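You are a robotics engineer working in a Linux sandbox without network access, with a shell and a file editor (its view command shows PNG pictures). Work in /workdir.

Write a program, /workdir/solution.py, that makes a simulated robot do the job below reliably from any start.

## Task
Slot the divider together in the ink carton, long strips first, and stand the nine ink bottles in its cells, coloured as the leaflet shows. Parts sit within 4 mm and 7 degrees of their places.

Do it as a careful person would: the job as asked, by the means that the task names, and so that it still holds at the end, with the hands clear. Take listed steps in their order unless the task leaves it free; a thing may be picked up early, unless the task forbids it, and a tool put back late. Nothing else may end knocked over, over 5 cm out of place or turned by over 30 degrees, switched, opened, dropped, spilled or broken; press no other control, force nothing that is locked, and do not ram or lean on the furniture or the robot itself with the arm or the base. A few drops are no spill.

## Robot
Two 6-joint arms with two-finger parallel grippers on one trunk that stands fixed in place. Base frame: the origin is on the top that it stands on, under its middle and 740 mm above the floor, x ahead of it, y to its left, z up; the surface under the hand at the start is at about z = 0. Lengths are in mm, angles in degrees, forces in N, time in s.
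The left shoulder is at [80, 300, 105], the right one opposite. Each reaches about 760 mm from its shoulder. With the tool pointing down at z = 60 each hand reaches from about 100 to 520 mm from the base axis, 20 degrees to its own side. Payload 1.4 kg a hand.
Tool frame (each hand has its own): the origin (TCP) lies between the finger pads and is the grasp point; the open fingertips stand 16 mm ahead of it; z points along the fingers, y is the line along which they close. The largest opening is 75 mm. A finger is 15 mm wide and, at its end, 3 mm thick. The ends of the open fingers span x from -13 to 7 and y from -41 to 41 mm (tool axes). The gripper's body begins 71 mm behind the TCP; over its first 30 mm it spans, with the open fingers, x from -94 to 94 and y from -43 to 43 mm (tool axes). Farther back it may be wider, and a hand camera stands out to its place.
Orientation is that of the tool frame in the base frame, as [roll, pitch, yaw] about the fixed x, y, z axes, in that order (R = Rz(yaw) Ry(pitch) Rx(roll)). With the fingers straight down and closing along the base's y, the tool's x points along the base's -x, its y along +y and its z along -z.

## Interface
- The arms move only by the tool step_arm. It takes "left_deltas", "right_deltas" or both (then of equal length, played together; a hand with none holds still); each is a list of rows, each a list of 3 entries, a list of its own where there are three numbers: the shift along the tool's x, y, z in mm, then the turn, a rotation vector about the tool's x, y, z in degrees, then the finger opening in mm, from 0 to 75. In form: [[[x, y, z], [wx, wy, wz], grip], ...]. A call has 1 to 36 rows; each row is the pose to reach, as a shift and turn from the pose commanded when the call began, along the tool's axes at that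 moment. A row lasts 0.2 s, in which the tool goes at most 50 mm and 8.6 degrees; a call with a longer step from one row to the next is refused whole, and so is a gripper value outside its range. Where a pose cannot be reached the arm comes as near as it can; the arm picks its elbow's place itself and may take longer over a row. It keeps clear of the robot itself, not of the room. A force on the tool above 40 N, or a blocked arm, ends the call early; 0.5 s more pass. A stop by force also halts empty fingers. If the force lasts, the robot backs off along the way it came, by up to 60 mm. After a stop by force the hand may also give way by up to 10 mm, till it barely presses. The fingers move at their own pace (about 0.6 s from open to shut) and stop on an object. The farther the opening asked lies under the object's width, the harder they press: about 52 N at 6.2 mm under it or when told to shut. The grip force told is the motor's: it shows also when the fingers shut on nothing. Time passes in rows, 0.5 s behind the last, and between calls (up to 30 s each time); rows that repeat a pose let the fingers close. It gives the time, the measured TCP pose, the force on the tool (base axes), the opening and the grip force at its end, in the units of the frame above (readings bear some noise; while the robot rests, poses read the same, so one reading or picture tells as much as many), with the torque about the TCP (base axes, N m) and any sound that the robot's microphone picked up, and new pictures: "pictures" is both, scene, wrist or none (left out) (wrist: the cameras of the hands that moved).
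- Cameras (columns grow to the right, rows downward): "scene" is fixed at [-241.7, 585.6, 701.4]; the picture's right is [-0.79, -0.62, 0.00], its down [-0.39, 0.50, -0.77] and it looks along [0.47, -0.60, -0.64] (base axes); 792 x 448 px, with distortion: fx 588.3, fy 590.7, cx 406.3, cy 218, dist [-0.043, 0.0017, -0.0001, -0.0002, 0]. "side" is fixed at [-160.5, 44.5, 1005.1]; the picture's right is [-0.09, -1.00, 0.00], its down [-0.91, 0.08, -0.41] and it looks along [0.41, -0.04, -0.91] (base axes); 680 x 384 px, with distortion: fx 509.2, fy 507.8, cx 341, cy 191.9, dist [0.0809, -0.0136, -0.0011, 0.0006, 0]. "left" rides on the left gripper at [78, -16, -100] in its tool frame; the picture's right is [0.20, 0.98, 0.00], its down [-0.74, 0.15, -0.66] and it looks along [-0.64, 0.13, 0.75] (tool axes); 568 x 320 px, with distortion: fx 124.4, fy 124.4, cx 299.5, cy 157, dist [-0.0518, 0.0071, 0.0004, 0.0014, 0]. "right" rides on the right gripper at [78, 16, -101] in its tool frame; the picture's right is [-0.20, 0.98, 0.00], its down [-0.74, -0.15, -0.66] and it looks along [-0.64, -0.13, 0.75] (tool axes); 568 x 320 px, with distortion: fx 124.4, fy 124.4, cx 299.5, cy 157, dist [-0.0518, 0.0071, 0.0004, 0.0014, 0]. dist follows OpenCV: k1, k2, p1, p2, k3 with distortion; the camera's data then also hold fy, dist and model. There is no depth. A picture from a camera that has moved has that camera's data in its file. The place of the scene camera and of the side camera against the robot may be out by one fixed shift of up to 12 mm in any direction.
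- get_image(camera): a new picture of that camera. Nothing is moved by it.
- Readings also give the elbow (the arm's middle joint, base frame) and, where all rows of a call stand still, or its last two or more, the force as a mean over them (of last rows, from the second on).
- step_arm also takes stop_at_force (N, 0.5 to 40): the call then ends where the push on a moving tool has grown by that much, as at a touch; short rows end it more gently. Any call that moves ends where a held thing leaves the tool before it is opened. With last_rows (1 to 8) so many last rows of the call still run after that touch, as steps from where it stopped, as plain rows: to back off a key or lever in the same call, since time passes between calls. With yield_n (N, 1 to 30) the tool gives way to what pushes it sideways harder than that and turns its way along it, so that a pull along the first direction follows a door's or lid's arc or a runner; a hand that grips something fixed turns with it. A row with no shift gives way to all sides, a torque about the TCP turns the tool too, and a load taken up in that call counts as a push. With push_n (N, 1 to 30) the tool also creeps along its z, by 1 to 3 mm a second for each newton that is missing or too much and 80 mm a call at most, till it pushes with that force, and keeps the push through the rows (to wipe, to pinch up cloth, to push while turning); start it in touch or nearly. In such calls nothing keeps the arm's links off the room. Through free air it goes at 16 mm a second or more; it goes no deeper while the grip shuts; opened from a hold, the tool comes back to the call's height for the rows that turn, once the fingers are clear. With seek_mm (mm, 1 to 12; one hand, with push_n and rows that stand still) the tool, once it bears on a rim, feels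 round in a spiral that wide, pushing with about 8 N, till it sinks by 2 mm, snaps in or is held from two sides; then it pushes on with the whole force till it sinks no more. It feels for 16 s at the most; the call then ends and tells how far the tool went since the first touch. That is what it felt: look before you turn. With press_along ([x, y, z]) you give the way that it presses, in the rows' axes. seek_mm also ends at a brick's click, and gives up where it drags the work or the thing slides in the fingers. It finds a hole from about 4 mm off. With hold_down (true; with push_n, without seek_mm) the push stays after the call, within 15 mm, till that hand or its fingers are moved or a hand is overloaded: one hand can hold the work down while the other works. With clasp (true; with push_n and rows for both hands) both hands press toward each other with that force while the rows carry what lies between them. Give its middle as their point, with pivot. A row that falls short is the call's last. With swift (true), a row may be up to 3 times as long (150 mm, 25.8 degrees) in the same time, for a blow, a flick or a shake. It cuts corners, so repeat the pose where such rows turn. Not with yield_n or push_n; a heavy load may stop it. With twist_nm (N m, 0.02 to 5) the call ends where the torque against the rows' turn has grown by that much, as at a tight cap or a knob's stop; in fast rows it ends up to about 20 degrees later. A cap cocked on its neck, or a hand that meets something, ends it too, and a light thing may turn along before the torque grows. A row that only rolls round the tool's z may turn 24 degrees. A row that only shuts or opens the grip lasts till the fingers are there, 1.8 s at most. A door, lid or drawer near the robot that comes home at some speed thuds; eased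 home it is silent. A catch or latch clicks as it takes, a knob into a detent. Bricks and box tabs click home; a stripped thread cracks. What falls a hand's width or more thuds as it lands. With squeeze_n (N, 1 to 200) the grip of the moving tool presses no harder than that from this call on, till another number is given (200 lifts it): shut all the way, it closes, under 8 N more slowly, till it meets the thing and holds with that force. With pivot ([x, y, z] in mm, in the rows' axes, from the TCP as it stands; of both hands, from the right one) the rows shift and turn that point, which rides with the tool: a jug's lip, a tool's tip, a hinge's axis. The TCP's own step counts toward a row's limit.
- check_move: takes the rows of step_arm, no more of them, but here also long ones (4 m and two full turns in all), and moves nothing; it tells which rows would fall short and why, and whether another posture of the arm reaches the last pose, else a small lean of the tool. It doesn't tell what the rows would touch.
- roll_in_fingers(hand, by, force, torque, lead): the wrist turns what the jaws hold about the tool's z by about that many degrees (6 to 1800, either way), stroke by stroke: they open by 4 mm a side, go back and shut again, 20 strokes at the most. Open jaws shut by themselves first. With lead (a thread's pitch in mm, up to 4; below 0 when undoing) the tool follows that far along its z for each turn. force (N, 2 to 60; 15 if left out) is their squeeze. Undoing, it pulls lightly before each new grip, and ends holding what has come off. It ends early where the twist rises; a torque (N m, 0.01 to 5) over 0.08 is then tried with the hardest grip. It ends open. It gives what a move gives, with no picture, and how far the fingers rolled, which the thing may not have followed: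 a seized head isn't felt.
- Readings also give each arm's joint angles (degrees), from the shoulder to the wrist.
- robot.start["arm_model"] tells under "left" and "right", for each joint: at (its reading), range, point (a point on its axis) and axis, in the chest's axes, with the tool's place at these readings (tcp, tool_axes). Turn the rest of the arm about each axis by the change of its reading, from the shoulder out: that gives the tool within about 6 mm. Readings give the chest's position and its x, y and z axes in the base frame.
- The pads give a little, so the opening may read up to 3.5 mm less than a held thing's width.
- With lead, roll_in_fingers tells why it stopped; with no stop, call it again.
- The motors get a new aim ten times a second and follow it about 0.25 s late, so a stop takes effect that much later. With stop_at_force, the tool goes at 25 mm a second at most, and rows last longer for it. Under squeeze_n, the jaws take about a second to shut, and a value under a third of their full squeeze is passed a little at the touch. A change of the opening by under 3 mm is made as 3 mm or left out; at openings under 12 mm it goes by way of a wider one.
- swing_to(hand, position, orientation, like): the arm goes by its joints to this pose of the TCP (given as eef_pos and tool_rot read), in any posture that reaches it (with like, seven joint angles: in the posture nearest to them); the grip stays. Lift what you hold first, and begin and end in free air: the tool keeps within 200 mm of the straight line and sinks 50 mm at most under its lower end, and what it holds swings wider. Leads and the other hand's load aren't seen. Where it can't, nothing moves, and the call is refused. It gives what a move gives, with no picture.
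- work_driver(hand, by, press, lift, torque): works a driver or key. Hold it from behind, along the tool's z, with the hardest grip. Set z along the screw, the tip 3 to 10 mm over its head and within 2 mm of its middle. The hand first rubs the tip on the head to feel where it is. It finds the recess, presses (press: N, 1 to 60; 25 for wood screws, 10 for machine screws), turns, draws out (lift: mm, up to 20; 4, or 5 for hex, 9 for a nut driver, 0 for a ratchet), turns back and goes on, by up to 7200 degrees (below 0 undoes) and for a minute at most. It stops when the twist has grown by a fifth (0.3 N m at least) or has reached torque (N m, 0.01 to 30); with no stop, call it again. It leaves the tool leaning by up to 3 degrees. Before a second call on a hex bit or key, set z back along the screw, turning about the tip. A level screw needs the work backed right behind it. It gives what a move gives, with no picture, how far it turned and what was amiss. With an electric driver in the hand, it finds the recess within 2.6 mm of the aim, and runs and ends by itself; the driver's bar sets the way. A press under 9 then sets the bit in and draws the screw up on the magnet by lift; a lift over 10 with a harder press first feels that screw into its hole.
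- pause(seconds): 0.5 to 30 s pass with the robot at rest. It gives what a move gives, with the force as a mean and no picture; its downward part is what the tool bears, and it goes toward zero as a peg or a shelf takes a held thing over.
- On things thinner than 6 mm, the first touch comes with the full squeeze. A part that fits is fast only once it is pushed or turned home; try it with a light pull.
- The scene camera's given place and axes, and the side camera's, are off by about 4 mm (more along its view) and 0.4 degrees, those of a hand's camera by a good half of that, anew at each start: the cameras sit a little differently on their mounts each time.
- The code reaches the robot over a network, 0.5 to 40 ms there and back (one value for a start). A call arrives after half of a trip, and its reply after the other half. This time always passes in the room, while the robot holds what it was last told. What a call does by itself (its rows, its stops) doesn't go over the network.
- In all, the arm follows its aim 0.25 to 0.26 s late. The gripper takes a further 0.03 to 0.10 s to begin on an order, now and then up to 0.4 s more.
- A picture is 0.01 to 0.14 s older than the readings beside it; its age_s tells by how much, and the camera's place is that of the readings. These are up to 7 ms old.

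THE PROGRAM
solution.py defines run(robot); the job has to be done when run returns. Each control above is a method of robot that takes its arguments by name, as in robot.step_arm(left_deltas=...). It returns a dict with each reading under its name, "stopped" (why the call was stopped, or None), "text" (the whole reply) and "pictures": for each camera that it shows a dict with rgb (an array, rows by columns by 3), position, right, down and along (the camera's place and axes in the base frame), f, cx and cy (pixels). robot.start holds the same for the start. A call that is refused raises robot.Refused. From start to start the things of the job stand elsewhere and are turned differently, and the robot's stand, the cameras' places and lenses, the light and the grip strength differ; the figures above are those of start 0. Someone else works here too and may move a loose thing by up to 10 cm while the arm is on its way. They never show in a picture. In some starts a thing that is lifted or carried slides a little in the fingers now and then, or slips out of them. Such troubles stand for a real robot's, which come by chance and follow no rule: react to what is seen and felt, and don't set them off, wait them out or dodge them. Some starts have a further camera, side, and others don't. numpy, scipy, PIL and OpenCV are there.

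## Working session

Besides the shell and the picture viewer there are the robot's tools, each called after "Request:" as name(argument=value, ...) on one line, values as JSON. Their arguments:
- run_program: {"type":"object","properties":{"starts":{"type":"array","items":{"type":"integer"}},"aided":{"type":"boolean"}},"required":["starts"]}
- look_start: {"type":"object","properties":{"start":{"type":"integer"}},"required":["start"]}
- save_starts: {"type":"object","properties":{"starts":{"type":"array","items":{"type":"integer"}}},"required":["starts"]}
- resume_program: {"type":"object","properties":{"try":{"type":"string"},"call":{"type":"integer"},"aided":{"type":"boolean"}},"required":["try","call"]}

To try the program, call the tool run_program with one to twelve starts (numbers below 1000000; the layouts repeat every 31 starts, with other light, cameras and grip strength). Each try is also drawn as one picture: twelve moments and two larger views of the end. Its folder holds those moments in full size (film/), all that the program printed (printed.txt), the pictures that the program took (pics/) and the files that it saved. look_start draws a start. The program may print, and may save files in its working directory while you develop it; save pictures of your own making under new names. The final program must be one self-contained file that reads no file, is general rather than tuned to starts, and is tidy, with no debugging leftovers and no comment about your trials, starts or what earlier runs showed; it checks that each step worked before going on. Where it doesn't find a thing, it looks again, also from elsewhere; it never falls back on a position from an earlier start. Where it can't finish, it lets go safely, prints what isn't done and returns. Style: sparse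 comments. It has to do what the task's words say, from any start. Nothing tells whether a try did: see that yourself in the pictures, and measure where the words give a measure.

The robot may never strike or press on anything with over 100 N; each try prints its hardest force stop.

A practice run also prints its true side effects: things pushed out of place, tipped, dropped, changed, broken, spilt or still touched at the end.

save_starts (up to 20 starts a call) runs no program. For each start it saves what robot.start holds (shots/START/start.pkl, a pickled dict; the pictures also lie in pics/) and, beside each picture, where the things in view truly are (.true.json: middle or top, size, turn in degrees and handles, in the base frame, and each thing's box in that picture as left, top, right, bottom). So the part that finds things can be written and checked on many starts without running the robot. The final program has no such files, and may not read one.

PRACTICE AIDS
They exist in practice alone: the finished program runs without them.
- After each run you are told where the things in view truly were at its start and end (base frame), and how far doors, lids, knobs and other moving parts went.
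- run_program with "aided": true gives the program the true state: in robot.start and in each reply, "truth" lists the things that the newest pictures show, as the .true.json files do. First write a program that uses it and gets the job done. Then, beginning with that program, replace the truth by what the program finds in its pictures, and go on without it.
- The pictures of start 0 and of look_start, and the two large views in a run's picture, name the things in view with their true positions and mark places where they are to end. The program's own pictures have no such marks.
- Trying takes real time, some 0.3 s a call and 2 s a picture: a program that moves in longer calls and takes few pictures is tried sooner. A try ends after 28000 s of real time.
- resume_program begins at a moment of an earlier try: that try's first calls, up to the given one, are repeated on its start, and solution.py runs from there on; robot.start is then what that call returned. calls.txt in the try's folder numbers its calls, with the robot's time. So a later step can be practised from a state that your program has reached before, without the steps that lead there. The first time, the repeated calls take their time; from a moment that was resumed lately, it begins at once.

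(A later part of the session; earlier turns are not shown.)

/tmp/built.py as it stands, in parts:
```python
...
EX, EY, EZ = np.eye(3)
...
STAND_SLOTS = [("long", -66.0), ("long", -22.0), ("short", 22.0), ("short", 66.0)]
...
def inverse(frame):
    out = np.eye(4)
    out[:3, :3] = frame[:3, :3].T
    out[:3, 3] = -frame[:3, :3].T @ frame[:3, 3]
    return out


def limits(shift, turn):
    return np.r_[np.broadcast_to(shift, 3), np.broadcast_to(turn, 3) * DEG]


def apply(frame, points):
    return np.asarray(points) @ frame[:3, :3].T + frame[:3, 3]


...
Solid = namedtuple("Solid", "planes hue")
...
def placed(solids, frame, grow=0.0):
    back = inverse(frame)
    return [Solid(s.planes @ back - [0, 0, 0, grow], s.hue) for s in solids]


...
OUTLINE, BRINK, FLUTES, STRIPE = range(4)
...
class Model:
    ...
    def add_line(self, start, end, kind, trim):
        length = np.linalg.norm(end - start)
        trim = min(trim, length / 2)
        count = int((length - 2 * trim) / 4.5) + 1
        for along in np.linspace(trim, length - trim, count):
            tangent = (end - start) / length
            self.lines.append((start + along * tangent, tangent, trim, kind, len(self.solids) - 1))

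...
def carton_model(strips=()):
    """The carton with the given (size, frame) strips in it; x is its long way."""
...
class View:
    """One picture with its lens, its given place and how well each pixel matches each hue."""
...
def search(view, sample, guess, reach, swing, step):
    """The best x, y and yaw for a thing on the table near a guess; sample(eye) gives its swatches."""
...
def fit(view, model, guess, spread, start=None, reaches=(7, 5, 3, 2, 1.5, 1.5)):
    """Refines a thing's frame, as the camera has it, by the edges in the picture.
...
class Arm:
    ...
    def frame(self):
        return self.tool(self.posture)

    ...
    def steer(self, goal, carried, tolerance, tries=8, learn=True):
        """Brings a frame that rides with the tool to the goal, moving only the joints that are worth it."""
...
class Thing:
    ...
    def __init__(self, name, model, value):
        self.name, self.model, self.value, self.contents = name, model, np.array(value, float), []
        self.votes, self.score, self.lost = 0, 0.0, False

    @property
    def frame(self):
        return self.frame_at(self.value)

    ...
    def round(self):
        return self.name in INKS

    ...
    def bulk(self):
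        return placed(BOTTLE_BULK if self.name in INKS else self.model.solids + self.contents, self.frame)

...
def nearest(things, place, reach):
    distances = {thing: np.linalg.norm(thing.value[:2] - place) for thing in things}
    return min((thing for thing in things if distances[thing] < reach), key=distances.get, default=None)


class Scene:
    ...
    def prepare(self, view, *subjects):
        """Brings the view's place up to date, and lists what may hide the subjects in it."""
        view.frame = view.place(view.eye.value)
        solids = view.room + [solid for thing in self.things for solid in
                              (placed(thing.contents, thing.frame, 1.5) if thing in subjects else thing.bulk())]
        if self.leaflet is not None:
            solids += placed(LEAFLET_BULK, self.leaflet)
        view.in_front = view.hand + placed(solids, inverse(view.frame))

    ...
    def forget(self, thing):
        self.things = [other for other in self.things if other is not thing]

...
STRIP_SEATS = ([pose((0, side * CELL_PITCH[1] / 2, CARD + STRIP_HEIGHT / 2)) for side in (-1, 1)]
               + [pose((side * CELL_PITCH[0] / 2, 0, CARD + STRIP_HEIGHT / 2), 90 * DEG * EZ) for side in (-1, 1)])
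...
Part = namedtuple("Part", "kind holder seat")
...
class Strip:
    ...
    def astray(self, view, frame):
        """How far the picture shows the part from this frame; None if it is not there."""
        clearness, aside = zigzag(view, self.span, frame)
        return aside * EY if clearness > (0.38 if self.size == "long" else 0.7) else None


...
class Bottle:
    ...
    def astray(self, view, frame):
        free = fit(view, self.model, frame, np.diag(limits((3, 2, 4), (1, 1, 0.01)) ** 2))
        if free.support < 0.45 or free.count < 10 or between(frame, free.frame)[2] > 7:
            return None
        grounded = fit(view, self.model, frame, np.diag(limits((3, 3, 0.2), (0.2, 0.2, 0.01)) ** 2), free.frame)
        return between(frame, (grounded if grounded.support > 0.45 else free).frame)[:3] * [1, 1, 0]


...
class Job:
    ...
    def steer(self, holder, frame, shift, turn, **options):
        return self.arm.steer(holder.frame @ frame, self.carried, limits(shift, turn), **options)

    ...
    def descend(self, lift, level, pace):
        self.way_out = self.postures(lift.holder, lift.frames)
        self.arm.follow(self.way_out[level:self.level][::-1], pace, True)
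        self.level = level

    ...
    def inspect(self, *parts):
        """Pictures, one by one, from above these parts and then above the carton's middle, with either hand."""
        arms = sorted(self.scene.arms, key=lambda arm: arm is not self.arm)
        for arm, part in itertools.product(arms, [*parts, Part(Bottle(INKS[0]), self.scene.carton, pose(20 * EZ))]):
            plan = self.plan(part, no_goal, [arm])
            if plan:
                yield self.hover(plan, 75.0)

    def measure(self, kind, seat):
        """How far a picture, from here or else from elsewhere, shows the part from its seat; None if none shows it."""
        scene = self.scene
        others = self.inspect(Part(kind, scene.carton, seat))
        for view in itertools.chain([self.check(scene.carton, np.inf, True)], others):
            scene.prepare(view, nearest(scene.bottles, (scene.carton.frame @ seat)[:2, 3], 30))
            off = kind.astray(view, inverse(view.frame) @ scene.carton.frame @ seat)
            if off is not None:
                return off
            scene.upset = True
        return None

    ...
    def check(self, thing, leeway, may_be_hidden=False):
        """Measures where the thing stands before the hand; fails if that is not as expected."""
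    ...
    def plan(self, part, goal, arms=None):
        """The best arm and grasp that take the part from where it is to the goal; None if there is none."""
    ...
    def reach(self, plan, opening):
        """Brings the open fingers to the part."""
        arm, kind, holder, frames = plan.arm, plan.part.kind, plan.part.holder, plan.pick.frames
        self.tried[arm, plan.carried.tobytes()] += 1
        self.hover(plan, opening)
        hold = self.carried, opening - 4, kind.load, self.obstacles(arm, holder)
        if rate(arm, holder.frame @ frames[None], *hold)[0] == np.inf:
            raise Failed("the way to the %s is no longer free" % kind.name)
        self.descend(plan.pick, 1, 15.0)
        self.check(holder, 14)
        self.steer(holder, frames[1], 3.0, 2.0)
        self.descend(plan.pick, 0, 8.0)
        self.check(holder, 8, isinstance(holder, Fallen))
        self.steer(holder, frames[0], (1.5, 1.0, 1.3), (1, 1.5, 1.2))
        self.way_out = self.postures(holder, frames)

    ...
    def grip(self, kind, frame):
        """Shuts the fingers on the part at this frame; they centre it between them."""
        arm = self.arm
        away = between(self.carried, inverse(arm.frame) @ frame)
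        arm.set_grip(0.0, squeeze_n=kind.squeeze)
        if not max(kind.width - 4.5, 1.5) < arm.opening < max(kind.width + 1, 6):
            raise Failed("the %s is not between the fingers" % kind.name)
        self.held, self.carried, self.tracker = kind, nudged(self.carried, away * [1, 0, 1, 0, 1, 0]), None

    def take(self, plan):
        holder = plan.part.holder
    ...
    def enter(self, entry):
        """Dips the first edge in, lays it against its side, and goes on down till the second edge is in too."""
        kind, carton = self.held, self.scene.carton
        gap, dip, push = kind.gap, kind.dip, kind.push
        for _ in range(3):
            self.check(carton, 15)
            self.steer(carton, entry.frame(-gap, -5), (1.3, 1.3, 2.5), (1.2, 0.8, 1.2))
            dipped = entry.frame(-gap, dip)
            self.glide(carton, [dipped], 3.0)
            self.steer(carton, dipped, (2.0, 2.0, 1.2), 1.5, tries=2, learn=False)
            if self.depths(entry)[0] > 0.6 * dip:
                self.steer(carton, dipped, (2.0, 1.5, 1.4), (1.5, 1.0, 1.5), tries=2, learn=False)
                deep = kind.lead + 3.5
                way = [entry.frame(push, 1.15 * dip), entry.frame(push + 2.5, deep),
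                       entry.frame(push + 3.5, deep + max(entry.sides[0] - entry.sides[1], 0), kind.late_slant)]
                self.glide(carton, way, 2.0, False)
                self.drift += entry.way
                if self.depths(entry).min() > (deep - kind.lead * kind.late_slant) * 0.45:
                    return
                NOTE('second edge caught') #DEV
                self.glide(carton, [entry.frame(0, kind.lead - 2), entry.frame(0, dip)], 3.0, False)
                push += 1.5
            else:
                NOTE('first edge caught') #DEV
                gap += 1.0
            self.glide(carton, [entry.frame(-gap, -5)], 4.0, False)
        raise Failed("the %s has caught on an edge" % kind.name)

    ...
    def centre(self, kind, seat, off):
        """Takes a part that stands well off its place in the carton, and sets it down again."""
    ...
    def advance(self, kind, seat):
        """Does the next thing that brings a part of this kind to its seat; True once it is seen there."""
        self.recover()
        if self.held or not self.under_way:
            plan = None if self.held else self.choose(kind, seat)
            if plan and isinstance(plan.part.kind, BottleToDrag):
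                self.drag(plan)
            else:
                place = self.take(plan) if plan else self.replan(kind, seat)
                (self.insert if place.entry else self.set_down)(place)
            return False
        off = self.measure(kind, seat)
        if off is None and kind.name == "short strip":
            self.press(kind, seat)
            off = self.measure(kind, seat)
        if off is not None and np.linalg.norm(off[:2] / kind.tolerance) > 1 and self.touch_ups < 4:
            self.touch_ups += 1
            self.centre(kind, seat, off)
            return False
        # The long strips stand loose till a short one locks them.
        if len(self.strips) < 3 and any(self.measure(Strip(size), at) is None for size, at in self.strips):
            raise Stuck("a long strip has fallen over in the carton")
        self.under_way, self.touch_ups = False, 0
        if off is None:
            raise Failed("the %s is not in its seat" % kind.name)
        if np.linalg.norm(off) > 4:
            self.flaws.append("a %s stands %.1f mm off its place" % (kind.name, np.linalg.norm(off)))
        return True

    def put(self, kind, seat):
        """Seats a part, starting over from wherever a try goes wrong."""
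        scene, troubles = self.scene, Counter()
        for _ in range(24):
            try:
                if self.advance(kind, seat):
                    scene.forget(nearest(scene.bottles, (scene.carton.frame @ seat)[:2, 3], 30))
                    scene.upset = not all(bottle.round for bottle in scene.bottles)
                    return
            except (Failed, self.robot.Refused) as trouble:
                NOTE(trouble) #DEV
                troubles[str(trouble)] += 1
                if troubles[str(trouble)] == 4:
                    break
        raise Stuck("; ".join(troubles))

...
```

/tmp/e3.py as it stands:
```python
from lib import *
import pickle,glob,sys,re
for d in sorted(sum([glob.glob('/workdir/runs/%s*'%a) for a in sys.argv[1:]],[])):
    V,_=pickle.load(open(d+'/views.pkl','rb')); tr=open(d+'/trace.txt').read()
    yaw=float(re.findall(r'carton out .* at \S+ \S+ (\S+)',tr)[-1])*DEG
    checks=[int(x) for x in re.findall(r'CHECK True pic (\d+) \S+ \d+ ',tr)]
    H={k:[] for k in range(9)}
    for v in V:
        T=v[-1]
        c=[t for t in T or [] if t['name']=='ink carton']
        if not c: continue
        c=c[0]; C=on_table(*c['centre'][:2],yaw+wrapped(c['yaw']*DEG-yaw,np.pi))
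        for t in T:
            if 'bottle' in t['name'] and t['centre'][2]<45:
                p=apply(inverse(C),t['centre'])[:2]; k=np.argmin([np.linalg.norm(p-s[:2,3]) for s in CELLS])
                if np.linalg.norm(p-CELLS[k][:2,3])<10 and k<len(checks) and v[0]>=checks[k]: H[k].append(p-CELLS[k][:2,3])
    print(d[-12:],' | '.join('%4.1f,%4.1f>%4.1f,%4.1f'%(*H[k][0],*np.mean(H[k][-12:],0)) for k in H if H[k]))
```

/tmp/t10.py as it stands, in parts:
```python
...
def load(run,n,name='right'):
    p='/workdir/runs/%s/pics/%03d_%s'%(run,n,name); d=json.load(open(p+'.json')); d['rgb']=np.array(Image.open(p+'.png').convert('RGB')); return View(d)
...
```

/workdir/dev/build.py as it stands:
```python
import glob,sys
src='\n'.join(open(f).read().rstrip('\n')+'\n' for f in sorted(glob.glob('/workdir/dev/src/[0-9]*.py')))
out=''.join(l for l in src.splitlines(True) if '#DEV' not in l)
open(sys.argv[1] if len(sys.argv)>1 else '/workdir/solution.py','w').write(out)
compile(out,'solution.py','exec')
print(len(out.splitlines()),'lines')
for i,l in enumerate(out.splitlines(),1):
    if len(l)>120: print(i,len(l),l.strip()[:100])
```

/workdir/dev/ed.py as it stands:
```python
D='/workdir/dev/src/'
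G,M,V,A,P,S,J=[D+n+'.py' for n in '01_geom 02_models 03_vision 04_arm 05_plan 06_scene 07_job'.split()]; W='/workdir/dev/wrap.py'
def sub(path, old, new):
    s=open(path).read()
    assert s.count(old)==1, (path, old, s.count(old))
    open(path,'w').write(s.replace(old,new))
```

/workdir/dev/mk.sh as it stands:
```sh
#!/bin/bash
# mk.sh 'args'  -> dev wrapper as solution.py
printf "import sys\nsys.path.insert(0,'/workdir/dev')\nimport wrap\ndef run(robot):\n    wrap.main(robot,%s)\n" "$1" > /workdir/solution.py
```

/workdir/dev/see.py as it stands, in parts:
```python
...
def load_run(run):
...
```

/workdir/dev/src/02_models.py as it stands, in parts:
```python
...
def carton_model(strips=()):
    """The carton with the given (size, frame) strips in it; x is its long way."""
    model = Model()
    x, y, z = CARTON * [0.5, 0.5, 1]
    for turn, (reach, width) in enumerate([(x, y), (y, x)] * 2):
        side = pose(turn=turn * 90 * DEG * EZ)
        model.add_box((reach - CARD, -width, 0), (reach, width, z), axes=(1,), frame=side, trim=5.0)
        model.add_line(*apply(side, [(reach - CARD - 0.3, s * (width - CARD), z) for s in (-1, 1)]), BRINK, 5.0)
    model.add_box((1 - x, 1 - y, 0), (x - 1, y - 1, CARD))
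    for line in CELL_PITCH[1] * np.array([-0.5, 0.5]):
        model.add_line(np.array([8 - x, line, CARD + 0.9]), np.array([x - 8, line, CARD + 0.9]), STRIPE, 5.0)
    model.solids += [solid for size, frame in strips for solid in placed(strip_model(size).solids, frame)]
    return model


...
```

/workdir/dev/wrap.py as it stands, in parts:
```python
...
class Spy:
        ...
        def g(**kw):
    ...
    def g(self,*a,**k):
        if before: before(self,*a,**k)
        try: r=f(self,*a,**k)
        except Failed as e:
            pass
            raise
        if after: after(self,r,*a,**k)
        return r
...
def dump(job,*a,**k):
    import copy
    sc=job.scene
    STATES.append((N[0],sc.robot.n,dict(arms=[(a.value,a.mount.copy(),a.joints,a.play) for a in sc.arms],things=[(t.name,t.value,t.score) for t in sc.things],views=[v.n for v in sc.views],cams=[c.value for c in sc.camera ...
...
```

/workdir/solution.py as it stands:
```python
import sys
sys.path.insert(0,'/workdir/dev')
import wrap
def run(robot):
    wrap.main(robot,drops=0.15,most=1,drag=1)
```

```bash
cd /workdir/runs; for d in 031_*; do echo == $d; grep -h "NOTE\|DROP\|STOPPED\|ToDrag\|ASIDE\|CHECK False\|TRUE" $d/trace.txt | cut -c1-150; done; cd ../dev; PYTHONPATH=.:$PYTHONPATH python /tmp/e3.py 031
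```

```text
== 031_start214
 352 NOTE first edge caught
 612 DROP in 3.8 s
 617    call 293 STOPPED FORCED: the held thing left the tool
 617 NOTE FORCED: the held thing left the tool
 761 TRUE fallen g(355.0 -480.0 19.0)t92
 777 CHECK False pic 109 0.00 0 0.0 0.0 0.0 off False
 793 CHECK False pic 110 0.00 0 0.0 0.0 0.0 off False
 818 CHECK False pic 111 0.00 0 0.0 0.0 0.0 off False
 823 NOTE the green bottle is not in its seat
 832 PLAN green ToDrag call 319 right cost 3.6 tilt 70 x -36 pick 0 place 0 ASIDE [ 220.  -580.     2.4   17.5    0. ] Fallen [ 349.  -479.7    2.4   
 920 PLAN green ByCap call 332 right cost 4.4 tilt -55 x 7 pick -165 place -165 ASIDE [ 240. -590.    0.] Fallen [ 226.8 -580.1    2.4   17.7    0. ]
1041 NOTE centre -2.7 0.2 0.0
1059 NOTE the way to the green bottle is no longer free
1064 NOTE centre -2.7 -0.1 0.0
1292 NOTE centre -3.4 0.5 -0.0
1302 NOTE the carton is no longer there
1363 CHECK False pic 206 0.00 0 0.0 0.0 0.0 off False
1375 NOTE centre -2.9 0.6 0.0
1388 NOTE the way to the green bottle is no longer free
== 031_start228
 394    call 157 STOPPED stopped in row 7 (left hand): the held thing left the tool; the commanded pose is now the measured one
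 394 NOTE stopped in row 7 (left hand): the held thing left the tool; the commanded pose is now the measured one
 505 TRUE fallen b(139.0 115.0 19.0)t92
 519 CHECK False pic 68 0.00 0 0.0 0.0 0.0 off False
 523 CHECK False pic 69 0.08 2 2.4 0.6 -2.4 off False
 527 CHECK False pic 70 0.09 2 2.9 0.4 -2.7 off False
 543 CHECK False pic 71 0.00 0 0.0 0.0 0.0 off False
 572 CHECK False pic 72 0.00 0 0.0 0.0 0.0 off False
 572 NOTE the blue bottle is not in its seat
 576 PLAN blue ToDrag call 188 left cost 7.9 tilt 70 x -36 pick 0 place 0 ASIDE [ 80.  140.    0.7  19.8   0. ] Fallen [142.1 111.8   0.7  19.8   0. ]
 665 PLAN blue ByCap call 201 left cost 7.9 tilt -55 x 7 pick -165 place 90 ASIDE [390. 210.   0.] Fallen [ 91.4 127.7   0.7  19.7   0. ]
 970 NOTE centre 3.8 1.6 -0.0
 989 DROP in 6.8 s
1003    call 376 STOPPED FORCED: the held thing left the tool
1003 NOTE FORCED: the held thing left the tool
== 031_start230
 818 NOTE centre -1.5 3.7 -0.0
== 031_start233
 767 DROP in 5.7 s
 774    call 427 STOPPED FORCED: the held thing left the tool
 774 NOTE FORCED: the held thing left the tool
 865 TRUE fallen g(272.0 -373.0 20.0)t91
 882 CHECK False pic 155 0.00 0 0.0 0.0 0.0 off False
 901 CHECK False pic 156 0.00 0 0.0 0.0 0.0 off False
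 919 CHECK False pic 157 0.00 0 0.0 0.0 0.0 off False
 938 CHECK False pic 158 0.00 0 0.0 0.0 0.0 off False
 952 CHECK False pic 159 0.00 0 0.0 0.0 0.0 off False
 952 NOTE the green bottle is not in its seat
 955 PLAN green ToDrag call 459 right cost 3.3 tilt 70 x -36 pick 0 place 0 ASIDE [ 360.  -460.     3.1   19.4    0. ] Fallen [ 293.2 -361.7    3.1   
1002 PLAN green ByCap call 474 right cost 2.5 tilt -40 x 6 pick 180 place -150 ASIDE [ 350. -480.    0.] Fallen [ 363.2 -453.9    3.    19.5    0. ]
1018 NOTE the green is no longer there
1072 TRUE fallen g(334.0 -469.0 20.0)t90
1090 PLAN green ByCap call 497 right cost 2.8 tilt -55 x 7 pick 180 place -165 ASIDE [ 280. -560.    0.] Fallen [ 355.1 -456.9    3.    19.4    0. ]
1201 NOTE centre 0.4 3.6 -0.0
1226 NOTE the way to the green bottle is no longer free
1234 NOTE centre 0.6 3.3 -0.0
1257 NOTE the carton is no longer there
1318 TRUE fallen
1332 NOTE centre 0.2 5.1 -0.0
1363 NOTE the way to the green bottle is no longer free
1374 CHECK False pic 206 0.78 7 2.0 0.9 0.9 off False
1382 NOTE centre 0.8 3.4 -0.0
1393 NOTE the carton is no longer there
1452 TRUE fallen
1466 CHECK False pic 217 0.00 0 0.0 0.0 0.0 off False
1480 CHECK False pic 218 0.89 8 -1.1 0.2 -0.3 off False
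== 031_start236
 427 NOTE centre 0.1 -3.6 0.0
 522 DROP in 2.2 s
 525    call 252 STOPPED FORCED: the held thing left the tool
 525 NOTE FORCED: the held thing left the tool
 599 TRUE fallen
 614 CHECK False pic 102 0.00 0 0.0 0.0 0.0 off False
 621 CHECK False pic 103 0.00 0 0.0 0.0 0.0 off False
 631 CHECK False pic 104 0.00 0 0.0 0.0 0.0 off False
 669 CHECK False pic 105 0.00 0 0.0 0.0 0.0 off False
 669 NOTE the red bottle is not in its seat
 693 NOTE the red has moved
 765 NOTE centre -0.3 -3.9 -0.0
 785 NOTE the way to the red bottle is no longer free
 791 NOTE centre -0.5 -3.8 -0.0
 963 NOTE centre 2.1 -2.2 -0.0
== 031_start237
 492 NOTE the red has moved
 542 NOTE centre -2.5 -1.3 0.0
 635 NOTE centre -2.8 -0.6 0.0
 767 NOTE first edge caught
 916 NOTE first edge caught
 988 NOTE second edge caught
1007 NOTE second edge caught
1026 NOTE second edge caught
1031 NOTE the blue bottle has caught on an edge
1081 NOTE centre -1.4 -3.1 -0.0
1096 NOTE the carton is no longer there
1157 CHECK False pic 217 0.00 0 0.0 0.0 0.0 off False
1162 NOTE the carton is no longer there
1230 TRUE fallen
1244 CHECK False pic 227 0.00 0 0.0 0.0 0.0 off False
== 031_start238
 778 NOTE centre -0.9 2.7 0.0
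== 031_start47
 674 DROP in 6.0 s
 681    call 352 STOPPED FORCED: the held thing left the tool
 681 NOTE FORCED: the held thing left the tool
 760 TRUE fallen g(152.0 -239.0 19.0)t92
 776 CHECK False pic 127 0.00 0 0.0 0.0 0.0 off False
 791 CHECK False pic 128 0.00 0 0.0 0.0 0.0 off False
 807 CHECK False pic 129 0.00 0 0.0 0.0 0.0 off False
 822 CHECK False pic 130 0.00 0 0.0 0.0 0.0 off False
 836 CHECK False pic 131 0.00 0 0.0 0.0 0.0 off False
 836 NOTE the green bottle is not in its seat
 841 PLAN green ToDrag call 384 right cost 6.2 tilt 90 x -36 pick 0 place 0 ASIDE [200.  -80.   -2.9  19.7   0. ] Fallen [ 167.6 -233.6   -2.9   19.7 
 927 PLAN green ByCap call 399 right cost 3.1 tilt -55 x 7 pick 180 place -135 ASIDE [ 380. -400.    0.] Fallen [192.  -99.3  -2.8  19.6   0. ]
031_start214 -0.3,-1.6>-0.4,-1.7 |  1.6,-0.9> 1.6,-1.9 | -2.3,-1.3>-2.3,-1.3 | -3.0,-0.9>-2.0,-1.9 |  1.0, 0.1> 0.9, 1.1 | -3.0, 1.6> 1.1,-0.2 |  0.4,-0.8> 0.4, 0.2 | -3.6, 0.7>-3.6, 0.3 | -2.6, 1.6>-2.2, 0.3
031_start228  0.9,-1.2> 1.2, 0.1 |  1.6, 2.2> 1.2, 1.4 |  4.3, 2.0>-1.8,-1.1 | -1.0, 2.1>-1.0, 1.1 | -2.0,-0.0>-2.0, 0.7 | -2.0,-0.1>-2.0, 1.9 | -1.2, 1.0>-1.2, 0.0 | -2.2,-0.0>-2.2,-0.3 | -0.2, 1.9>-0.9, 0.7
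031_start230 -1.2, 1.1>-0.4, 1.7 | -0.5,-1.7> 0.2,-0.7 | -0.7, 0.7>-0.7, 0.7 |  0.4, 2.5> 0.4, 2.5 |  0.9, 1.1> 0.9, 1.1 | -1.0, 2.5>-0.9, 1.5 | -1.7, 3.0>-0.3,-0.8 | -0.3, 1.7>-0.4, 1.7 |  0.2, 0.3> 0.1, 0.8
031_start233 -0.9,-0.2>-1.0, 0.3 | -1.4, 1.5>-1.4, 1.5 | -1.3,-0.3>-1.5, 0.7 | -0.1, 1.8>-0.1, 1.8 | -0.3, 2.0>-0.2, 1.0 |  0.4, 2.3> 0.4, 2.3 | -0.8, 1.0>-0.8, 1.0 |  0.6, 3.4> 0.6, 3.1 |  1.0,-0.3> 0.5,-0.4
031_start236  0.1,-3.3> 0.7,-0.4 | -0.8,-0.8>-1.1, 0.1 |  0.4,-3.2> 0.1,-0.2 | -0.1,-0.6>-0.1,-0.6 |  1.0, 0.1> 1.2,-1.9 |  0.1, 0.6> 0.1, 0.6 |  0.9, 0.3> 0.9, 0.3 |  0.0, 0.8>-0.0, 1.5 |  0.3, 0.5> 0.3, 0.5
031_start237  1.0, 0.5>-0.1, 1.0 |  1.2, 0.3> 0.2, 0.1 | -2.4,-1.5>-0.6,-0.1 | -0.9,-1.2>-0.2,-0.1 |  0.6, 2.2>-1.0,-0.2 | -0.1, 1.0> 0.4,-0.9 |  0.8,-0.9>-1.1,-1.3 |  1.1, 3.3>-1.0,-1.3 |  2.1,-0.6> 2.1,-0.6
031_start238 -0.0, 0.0>-0.0, 0.8 | -0.5, 1.1> 0.3, 2.0 | -0.8,-1.4>-0.7, 0.6 | -0.1, 0.6> 0.9, 1.5 |  1.2, 1.9> 1.2, 1.9 | -1.7, 1.5>-1.5, 1.5 | -1.0, 3.5>-0.2, 1.5 |  0.1, 2.8> 0.1, 2.8 |  0.1, 0.2>-0.3, 0.7
/031_start47  0.3,-1.0> 0.3,-1.5 |  1.0,-1.1> 1.0,-1.1 | -2.5, 0.5>-2.5, 0.5 | -0.3, 2.8>-0.1, 1.8 | -0.2, 1.0> 0.0, 0.0 |  0.6, 1.3> 0.8, 0.3 | -0.6,-0.0>-0.6,-0.0 |  1.3,-0.5> 1.3,-0.5 |  0.2,-1.5> 0.2,-1.5
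```

```bash
cd /workdir/runs; awk '$1>=1030 && $1<=1066' 031_start214/trace.txt | cut -c1-150; echo; awk '$1>=1290 && $1<=1303' 031_start214/trace.txt | cut -c1-150;  echo; awk '$1>=955 && $1<=1165' 031_start237/trace.txt | grep -v "go#\|steer" | cut -c1-170
```

```text
1030   pic 129 held 0.93 0.2 -0.1 -0.0 -0.0 -0.1 0.0 w 25.5 
1030   pic 129 carton out 0.4 sup 0.90 n 98 surp 0 at 405.7 -363.0 -2.7 | rel -53.6 -5.8 33.5 0.2 -0.2 -0.4 | true-est -1.1 0.0 2.0 tilt 1
1030     depths 12.6 12.4
1033       go#386 rows 13 err 0.2 -0.1 0.3 | -0.1 0.1 -0.2 0.2 -0.1 0.5 F -0.6 -1.1 2.9
1033   pic 130 held 1.00 -0.2 0.2 0.7 -0.1 0.0 0.0 w 25.5 
1034   pic 130 carton out 0.6 sup 1.00 n 104 surp 1 at 406.0 -363.1 -2.6 | rel -53.0 0.6 9.4 0.2 0.1 -0.7 | true-est -1.1 -0.3 1.1 tilt 2
1034     steer 0.7 -0.0 0.6 1.4 0.2 0.1 -0.7
1035       go#388 rows 2 err -0.8 0.2 0.7 | 0.0 0.1 -0.3 0.5 0.1 0.2 F -0.6 -0.6 5.0
1035   pic 131 held 0.90 0.1 -0.1 0.3 0.0 -0.1 -0.0 w 25.5 
1035   pic 131 carton out 0.3 sup 0.94 n 99 surp 0 at 405.9 -363.4 -2.7 | rel -53.9 0.2 3.6 0.0 0.2 -0.1 | true-est -1.3 -0.1 0.9 tilt 2
1035     settled -0.9 0.2 -0.4
1038     grip (36.0,) 35.7
1039       go#392 rows 7 err 0.4 -0.1 1.9 | -0.0 -0.2 -0.1 0.1 -0.0 -0.0 F -0.1 0.3 -4.1
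1040       go#393 rows 7 err 0.7 0.4 1.7 | 0.1 -0.6 0.3 -0.6 0.1 0.7 F -5.6 -0.2 -4.2
1041   pic 132 carton out 0.6 sup 0.82 n 128 surp 0 at 406.2 -363.2 -2.7 | rel l(-0.7 -25.1 25.0)4 s(-28.0 -1.5 25.0)0 l(-1.2 23.0 25.0)0 s(25.0 0.3 2
1041 CHECK True pic 132 0.91 21 -3.1 0.2 1.0 off -2.7 0.2
1041 NOTE centre -2.7 0.2 0.0
1046       go#395 rows 5 err -0.9 0.3 0.4 | -0.1 0.1 -0.3 0.5 -0.3 -0.1 F 4.9 -1.7 3.8
1047   pic 133 carton out 0.4 sup 0.92 n 145 surp 1 at 406.1 -363.1 -2.7 | rel l(-0.7 -25.1 25.0)4 s(-28.0 -1.5 25.0)0 l(-1.2 23.0 25.0)0 s(25.0 0.3 2
1055       fallen? pic 133 green 348.9 -360.5 0.0 44.0 90.0 0.85
1059 NOTE the way to the green bottle is no longer free
1064   pic 134 carton out 0.6 sup 0.92 n 151 surp 1 at 406.2 -362.0 -2.5 | rel l(-0.7 -25.1 25.0)4 s(-28.0 -1.5 25.0)0 l(-1.2 23.0 25.0)0 s(25.0 0.3 2
1064 CHECK True pic 134 0.87 20 -3.4 0.1 1.3 off -2.7 -0.1
1064 NOTE centre -2.7 -0.1 0.0

1290       go#552 rows 6 err 0.6 -0.2 1.7 | -0.0 0.1 -0.5 0.3 0.0 0.0 F -4.8 1.2 -3.6
1291       go#553 rows 7 err 0.3 -0.8 2.1 | -0.3 0.2 -0.7 0.4 -0.5 0.1 F 5.6 -0.9 0.2
1292   pic 188 carton out 1.2 sup 0.90 n 121 surp 1 at 407.4 -364.4 -2.7 | rel l(-0.8 -23.1 25.0)0 s(-27.0 -0.4 25.0)0 l(-1.2 23.0 25.0)0 s(25.1 -0.7 
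1292 CHECK True pic 188 0.88 21 -3.2 0.3 -0.2 off -3.4 0.5
1292 NOTE centre -3.4 0.5 -0.0
1297       go#555 rows 8 err 0.2 2.3 -0.4 | 0.2 -0.1 0.2 -0.1 -0.2 0.2 F 6.9 -3.1 3.8
1297   pic 189 carton out 1.5 sup 0.78 n 78 surp 1 at 407.8 -363.8 -2.5 | rel l(-0.8 -23.1 25.0)0 s(-27.0 -0.4 25.0)0 l(-1.2 23.0 25.0)0 s(25.1 -0.7 2
1298       go#557 rows 7 err -1.2 -0.7 -0.9 | 0.0 -0.2 0.4 -0.2 0.2 -0.6 F -0.3 -0.1 2.7
1299   pic 190 carton out 1.0 sup 0.69 n 53 surp 1 at 407.3 -364.1 -2.7 | rel l(-0.8 -23.1 25.0)0 s(-27.0 -0.4 25.0)0 l(-1.2 23.0 25.0)0 s(25.1 -0.7 2
1299     steer 0.4 -0.6 -1.1 -0.1 -0.4 -0.1 0.5
1300       go#559 rows 6 err 1.0 0.6 -1.2 | 0.1 0.2 0.1 -0.3 -0.1 -0.1 F 0.8 -0.4 2.9
1302 NOTE the carton is no longer there
1303       go#561 rows 7 err -0.1 0.1 -1.0 | -0.0 0.0 0.2 -0.2 -0.0 0.0 F 1.1 0.3 -3.6

 956   pic 178 blue out 3.0 sup 0.94 n 48 surp 2 at 302.3 -139.7 0.2 | rel 5.3 -1.1 98.2 -0.1 -0.9 29.8
 958   pic 179 blue out 1.9 sup 0.95 n 52 surp 3 at 302.6 -138.7 0.0 | rel -0.5 0.9 19.7 0.4 0.4 29.7
 960   pic 180 blue out 0.6 sup 0.96 n 55 surp 3 at 302.2 -138.7 -0.1 | rel 2.4 0.1 0.1 0.1 -0.2 30.5
 963     grip (0.0,) 25.7
 964   pic 181 held 0.96 1.6 -0.3 -0.5 0.0 -1.6 -0.0 w 25.7 
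 973   pic 182 held 1.00 -0.5 0.1 -0.0 -0.1 0.4 -0.0 w 25.7 
 973   pic 182 carton out 8.5 sup 0.74 n 73 surp 2 at 206.5 174.3 -12.2 | rel 47.2 -50.5 86.9 -1.7 1.5 76.1 | true-est -0.0 -0.2 1.6 tilt 3
 976   pic 183 held 1.00 -0.1 -0.0 0.3 -0.0 -0.0 -0.0 w 25.7 
 976   pic 183 carton out 3.5 sup 0.68 n 74 surp 4 at 205.6 173.4 -12.2 | rel 51.9 -47.2 53.8 6.7 -4.2 74.5 | true-est 2.6 0.5 5.0 tilt 7
 980   pic 184 held 0.96 0.6 -0.1 -0.3 -0.0 -0.6 0.0 w 25.7 
 980   pic 184 carton out 2.8 sup 0.72 n 74 surp 6 at 204.7 171.4 -12.4 | rel 55.8 -41.1 48.0 7.5 -6.4 75.2 | true-est 2.0 -1.8 4.1 tilt 9
 980     depths 5.2 -5.1
 988   pic 185 held 1.00 -0.6 -0.1 0.3 -0.1 0.4 0.0 w 25.7 
 988   pic 185 carton out 1.0 sup 0.69 n 69 surp 1 at 204.7 171.0 -12.0 | rel 53.4 -48.5 46.1 1.5 -1.2 74.3 | true-est 0.7 -2.2 4.4 tilt 2
 988     depths 4.6 -0.7
 988 NOTE second edge caught
 995   pic 186 held 0.98 -0.2 0.1 0.3 0.0 0.1 0.0 w 25.7 
 995   pic 186 carton out 0.3 sup 0.69 n 75 surp 0 at 204.4 170.7 -12.1 | rel 52.6 -45.7 58.4 7.3 -5.3 74.6 | true-est 0.9 -3.6 3.5 tilt 8
1000   pic 187 held 1.00 0.7 -0.0 -0.1 -0.0 -0.8 0.0 w 25.7 
1000   pic 187 carton out 0.4 sup 0.68 n 70 surp 0 at 204.5 170.8 -12.3 | rel 53.7 -43.9 47.7 7.8 -6.2 75.2 | true-est 1.8 -3.4 4.3 tilt 8
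1000     depths 5.5 -4.9
1007   pic 188 held 1.00 -0.4 -0.1 0.0 -0.1 0.4 0.0 w 25.7 
1007   pic 188 carton out 0.5 sup 0.75 n 64 surp 1 at 204.6 170.8 -12.0 | rel 53.2 -52.7 46.1 1.3 -1.2 74.1 | true-est 1.9 -3.0 3.4 tilt 1
1007     depths 4.5 -0.7
1007 NOTE second edge caught
1013   pic 189 held 0.98 0.1 0.1 -0.1 0.0 0.0 -0.0 w 25.7 
1013   pic 189 carton out 0.5 sup 0.68 n 73 surp 0 at 204.4 170.7 -12.0 | rel 53.6 -44.1 59.2 7.3 -5.6 74.6 | true-est 1.7 -3.7 3.8 tilt 8
1018   pic 190 held 0.98 0.1 -0.0 0.3 -0.0 -0.2 -0.0 w 25.7 
1018   pic 190 carton out 1.0 sup 0.72 n 68 surp 1 at 204.6 171.1 -11.9 | rel 53.1 -44.6 46.8 7.4 -5.6 74.4 | true-est 2.0 -2.1 5.2 tilt 8
1018     depths 6.2 -3.8
1026   pic 191 held 1.00 -0.5 -0.0 0.0 -0.1 0.4 0.0 w 25.7 
1026   pic 191 carton out 0.4 sup 0.73 n 67 surp 0 at 204.7 171.0 -11.9 | rel 54.7 -49.5 46.4 1.7 -1.6 74.4 | true-est 1.8 -2.4 4.2 tilt 2
1026     depths 4.4 -1.1
1026 NOTE second edge caught
1031 NOTE the blue bottle has caught on an edge
1039   pic 192 held 0.98 0.2 0.2 -0.1 -0.0 -0.1 0.0 w 25.7 
1039   pic 192 carton out 2.7 sup 0.82 n 83 surp 5 at 205.0 172.8 -11.8 | rel 53.6 -52.9 96.3 -0.8 0.1 75.4 | true-est 0.1 -1.6 1.3 tilt 1
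1042   pic 193 held 0.98 0.3 -0.0 -2.6 0.0 -0.5 0.0 w 25.6 SLID
1042   pic 193 carton out 4.1 sup 0.73 n 66 surp 1 at 205.1 172.0 -11.9 | rel 50.8 -50.7 49.4 6.8 -4.7 74.5 | true-est 2.6 0.9 3.5 tilt 8
1048   pic 194 held 1.00 0.4 -0.1 -0.2 -0.0 -0.4 0.0 w 25.6 
1048   pic 194 carton out 2.7 sup 0.67 n 76 surp 6 at 204.8 169.9 -11.9 | rel 52.6 -42.5 47.0 7.5 -5.8 74.7 | true-est 2.1 -2.1 3.9 tilt 9
1048     depths 6.0 -4.1
1055   pic 195 held 0.89 0.1 -0.1 -0.2 -0.0 -0.1 0.0 w 25.6 
1055   pic 195 carton out 1.3 sup 0.73 n 70 surp 3 at 204.5 170.5 -11.8 | rel 56.4 -45.8 34.8 1.0 -1.6 74.4 | true-est 2.4 -2.0 3.7 tilt 1
1055     depths 15.8 10.6
1061   pic 196 held 0.92 1.6 -0.2 -0.2 0.0 -1.3 0.0 w 25.6 
1061   pic 196 carton out 0.9 sup 0.76 n 68 surp 1 at 204.6 171.1 -12.1 | rel 54.2 -44.8 7.3 1.1 -1.1 75.7 | true-est 2.2 -2.6 3.2 tilt 0
1067   pic 197 held 0.95 0.0 0.0 0.5 -0.0 -0.1 0.0 w 25.6 
1067   pic 197 carton out 0.4 sup 0.75 n 69 surp 0 at 204.5 171.2 -12.0 | rel 54.3 -45.1 4.4 0.4 -0.7 74.7 | true-est 1.9 -1.8 3.1 tilt 1
1067     settled 2.2 -0.8 0.4
1070   pic 198 held 0.85 -1.3 0.1 0.1 -0.0 1.0 0.0 w 25.6 
1070   pic 198 carton out 0.8 sup 0.72 n 66 surp 1 at 204.0 171.2 -12.0 | rel 54.6 -46.1 10.1 -0.4 0.3 75.1 | true-est 1.5 -1.6 3.4 tilt 1
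1074   pic 199 held 0.94 1.2 -0.0 -0.2 0.0 -0.9 0.0 w 25.6 
1074   pic 199 carton out 0.7 sup 0.75 n 68 surp 0 at 204.6 171.4 -11.9 | rel 53.2 -45.6 1.8 0.7 -0.8 74.7 | true-est 2.0 -1.3 2.7 tilt 1
1074     settled 1.4 0.2 -2.2
1076     grip (36.0,) 35.6
1080   pic 200 carton out 0.0 sup 0.56 n 75 surp 4 at 204.6 171.4 -11.9 | rel l(0.7 -22.4 25.0)0 s(-26.7 0.5 25.0)0 l(-0.1 24.5 25.0)0 s(26.5 0.5 25.0)0
1081 CHECK True pic 200 0.95 21 -1.2 -2.3 -0.6 off -1.4 -3.1
1081 NOTE centre -1.4 -3.1 -0.0
1093   pic 201 carton out 5.8 sup 0.63 n 53 surp 5 at 209.0 172.7 -12.4 | rel l(0.7 -22.4 25.0)0 s(-26.7 0.5 25.0)0 l(-0.1 24.5 25.0)0 s(26.5 0.5 25.0)0
1096 NOTE the carton is no longer there
1154 SURVEY [207.84 175.11 -12.33] [ 228.79  367.82 -126.35] [452.8  156.16] [('bgrgygrgb', 1.8)] 
1157   pic 217 carton out 1.0 sup 1.00 n 28 surp 0 at 207.8 175.0 -12.4 | rel l(0.7 -22.4 25.0)0 s(-26.7 0.5 25.0)0 l(-0.1 24.5 25.0)0 s(26.5 0.5 25.0)0
1157 CHECK False pic 217 0.00 0 0.0 0.0 0.0 off False
1162 NOTE the carton is no longer there
```

```bash
cd /workdir/dev; python see.py 031_start237 2 1.6 100,0,500,220 182 183 185 190 200 201
```

```text
(no output)
```

View /tmp/m.png

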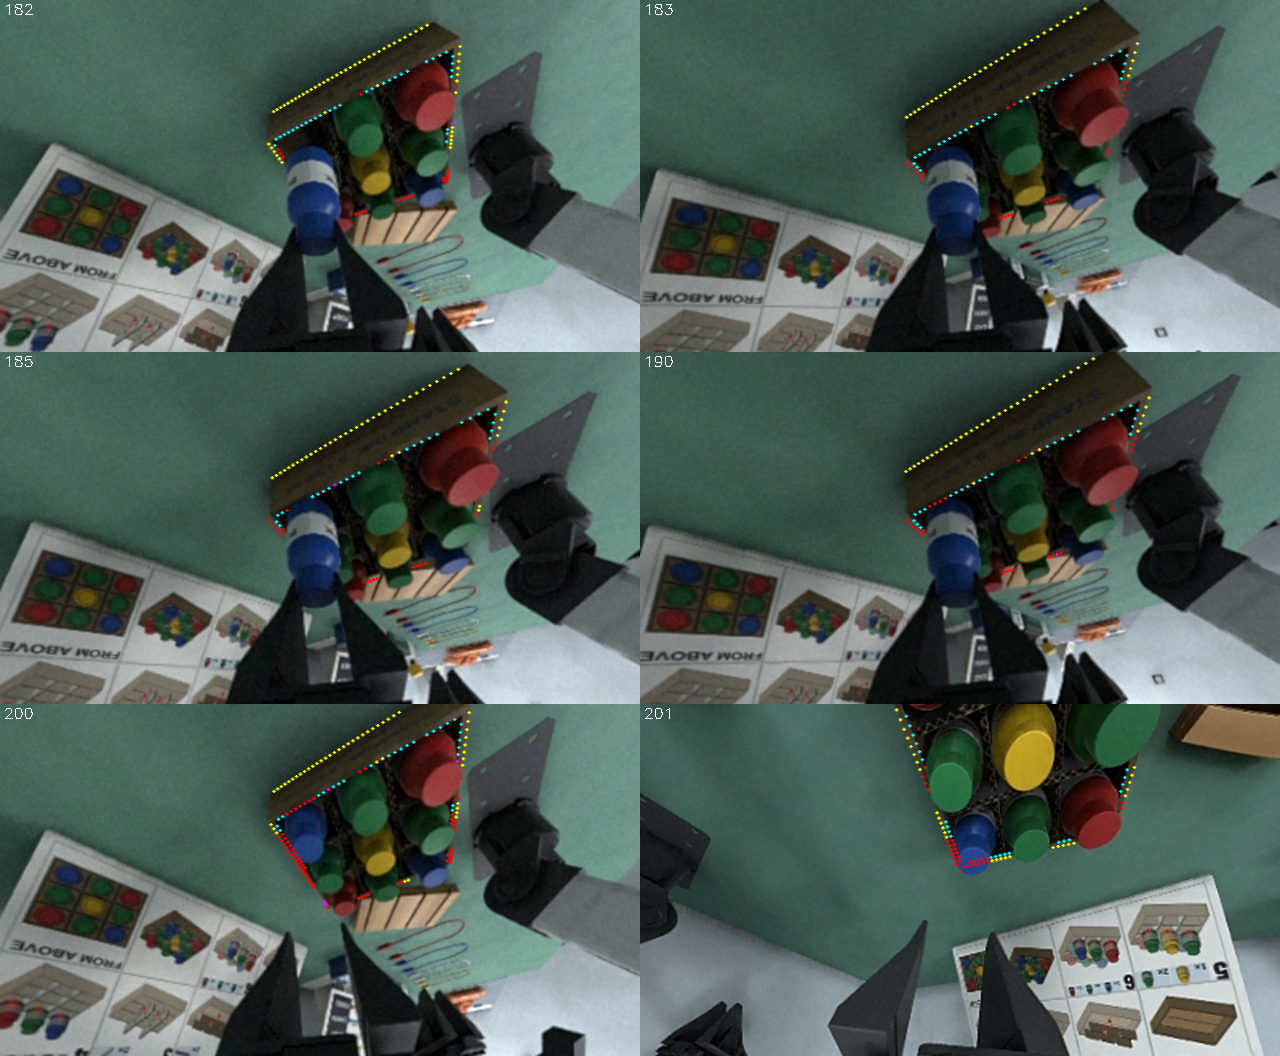

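```bash
cd /workdir/dev; cat > /tmp/p.py <<'E'
from ed import *
sub(S,'''        self.name, self.model, self.value, self.contents = name, model, np.array(value, float), []
        self.votes, self.score, self.lost = 0, 0.0, False
''','''        self.name, self.model, self.value = name, model, np.array(value, float)
        self.contents, self.awaited = [], []
        self.votes, self.score, self.lost = 0, 0.0, False
''')
sub(S,'''        solids = view.room + [solid for thing in self.things for solid in
                              (placed(thing.contents, thing.frame, 1.5) if thing in subjects else thing.bulk())]
''','''        solids = list(view.room)
        for thing in self.things:
            solids += placed(thing.contents + thing.awaited, thing.frame, 1.5) if thing in subjects else thing.bulk()
''')
sub(J,'''        others = self.inspect(Part(kind, scene.carton, seat))
''','''        scene.carton.awaited = placed(kind.model.solids, seat, 1.0)
        others = self.inspect(Part(kind, scene.carton, seat))
''')
sub(J,'''            scene.prepare(view, nearest(scene.bottles, (scene.carton.frame @ seat)[:2, 3], 30))
            off = kind.astray(view, inverse(view.frame) @ scene.carton.frame @ seat)
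            if off is not None:
                return off
''','''            itself = nearest(scene.bottles, (scene.carton.frame @ seat)[:2, 3], 30)
            scene.prepare(view, itself)
            off = kind.astray(view, inverse(view.frame) @ scene.carton.frame @ seat)
            if off is not None:
                scene.forget(itself)
                scene.upset = False
                return off
''')
sub(J,'''                    scene.forget(nearest(scene.bottles, (scene.carton.frame @ seat)[:2, 3], 30))
''','')
sub(J,'''away * [1, 0, 1, 0, 1, 0]), None
''','''away * [1, 0, 1, 0, 1, 0]), None
        self.scene.carton.awaited = []
''')
sub(J,'''        self.check(holder, 14)
        self.steer(holder, frames[1], 3.0, 2.0)
        self.descend(plan.pick, 0, 8.0)
        self.check(holder, 8, isinstance(holder, Fallen))
''','''        self.check(holder, 14, holder is self.scene.carton)
        self.steer(holder, frames[1], 3.0, 2.0)
        self.descend(plan.pick, 0, 8.0)
        self.check(holder, 8, holder is self.scene.carton or isinstance(holder, Fallen))
''')
sub(J,'self.touch_ups < 4','self.touch_ups < 3')
sub(J,'''                push += 1.5
''','''                push, dip = push + 1.5, dip + 1.5
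''')
E
PYTHONPATH=.:$PYTHONPATH python /tmp/p.py
cat > /tmp/v1.py <<'E'
from see import *
import re,os
D=[]
for d in sorted(glob.glob('/workdir/runs/03[01]*')):
    views,fits=load_run(os.path.basename(d)); k=-4; held={}
    for n,tag,m,fr,front,e in fits:
        if tag=='held': held[n]=(m,fr)
    C={n:(m,fr,front) for n,tag,m,fr,front,e in fits if tag=='carton'}
    for l in open(d+'/trace.txt'):
        m=re.search(r'pic (\d+) carton out .* sup (\S+) .* at \S+ \S+ (\S+) \| rel (\S+) (\S+) (\S+) .*true-est (\S+) (\S+) (\S+)',l)
        if not m: continue
        n=int(m.group(1)); g=np.array(list(map(float,m.groups()[1:])))
        if n not in held or g[4]>70 or abs(g[5:]).max()>8: continue
        v=views[n]; model,fr,front=C[n]; hm,hf=held[n]; mid=[0,0,39.5*isinstance(hm,BottleModel)]
        T=apply(inverse(fr)@hf,mid)+g[5:]
        D.append((os.path.basename(d),n,dict(rgb=v.rgb.astype(np.uint8),f=v.focal[0],fy=v.focal[1],cx=v.centre[0]+.5,cy=v.centre[1]+.5,dist=v.dist,right=v.frame[:3,0],down=v.frame[:3,1],along=v.frame[:3,2],position=v.frame[:3,3]),fr,[tuple(s) for s in front],apply(hf,mid),T,len(model.solids),mid[2],g[5:]))
print(len(D)); pickle.dump(D[::2],open('/tmp/v1.pkl','wb'))
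E
PYTHONPATH=.:$PYTHONPATH python /tmp/v1.py
cat > /tmp/v2.py <<'E'
from lib import *
import pickle,sys
D=pickle.load(open('/tmp/v1.pkl','rb'))
def mk(n,vert):
    m=carton_model([(s,f) for (s,_),f in zip(STAND_SLOTS,STRIP_SEATS)][:{5:0,6:1,7:2,9:3,11:4}[n]])
    if vert:
        for i,(x,y) in enumerate([(1,1),(-1,1),(-1,-1),(1,-1)]):
            own=0 if x>0 else 2; p=np.array([x*81.5,y*72.5,0])
            for z in np.linspace(6,44,9): m.lines.append((p+z*EZ,EZ,5.0,OUTLINE,own))
    return m
vert=int(sys.argv[1]); M={n:mk(n,vert) for n in (5,6,7,9,11)}; R=[]
for name,n,pic,fr,front,hp,T,ns,isb,te in D:
    v=View(pic); v.in_front=[Solid(*s) for s in front]
    f=fit(v,M[ns],fr,np.diag(limits(5,(0.6,0.6,2))**2),reaches=(3,2,1.5,1.5))
    R.append(np.r_[T-apply(inverse(f.frame),hp),f.support,f.count,isb,te])
R=np.array(R); np.save('/tmp/v2_%d.npy'%vert,R)
for b in (0,39.5):
    r=R[R[:,5]==b]; print(vert,b,len(r),r[:,:3].mean(0).round(2),r[:,:3].std(0).round(2),np.percentile(np.linalg.norm(r[:,:3],axis=1),[90,98]).round(2),np.percentile(r[:,3],[2,10,50]).round(2),'online',r[:,6:].mean(0).round(2),r[:,6:].std(0).round(2))
E
(PYTHONPATH=.:$PYTHONPATH python /tmp/v2.py 0 & PYTHONPATH=.:$PYTHONPATH python /tmp/v2.py 1; wait)
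```

```text
1299
0 0 116 [-0.21  0.5   0.4 ] [1.   1.24 0.78] [2.85 4.95] [0.78 0.91 0.98] online [-0.14  0.46  0.38] [1.16 1.29 0.78]
0 39.5 534 [0.02 0.08 1.08] [0.82 1.06 1.14] [3.21 4.55] [0.77 0.89 0.96] online [0.02 0.1  1.1 ] [0.84 1.08 1.15]
1 0 116 [-0.21  0.5   0.38] [0.99 1.23 0.78] [2.83 4.94] [0.79 0.92 0.99] online [-0.14  0.46  0.38] [1.16 1.29 0.78]
1 39.5 534 [0.   0.12 1.03] [0.79 1.02 1.09] [3.13 4.04] [0.85 0.9  0.97] online [0.02 0.1  1.1 ] [0.84 1.08 1.15]
```

```bash
cd /workdir/dev; cat > /tmp/p.py <<'E'
from ed import *
sub(M,'''        model.add_line(*apply(side, [(reach - CARD - 0.3''','''        model.add_line(*apply(side, [(reach, width, 0), (reach, width, z)]), OUTLINE, 5.0)
        model.add_line(*apply(side, [(reach - CARD - 0.3''')
E
PYTHONPATH=.:$PYTHONPATH python /tmp/p.py; python build.py; ./mk.sh "drops=0.04,most=1"
```

```text
2017 lines
```

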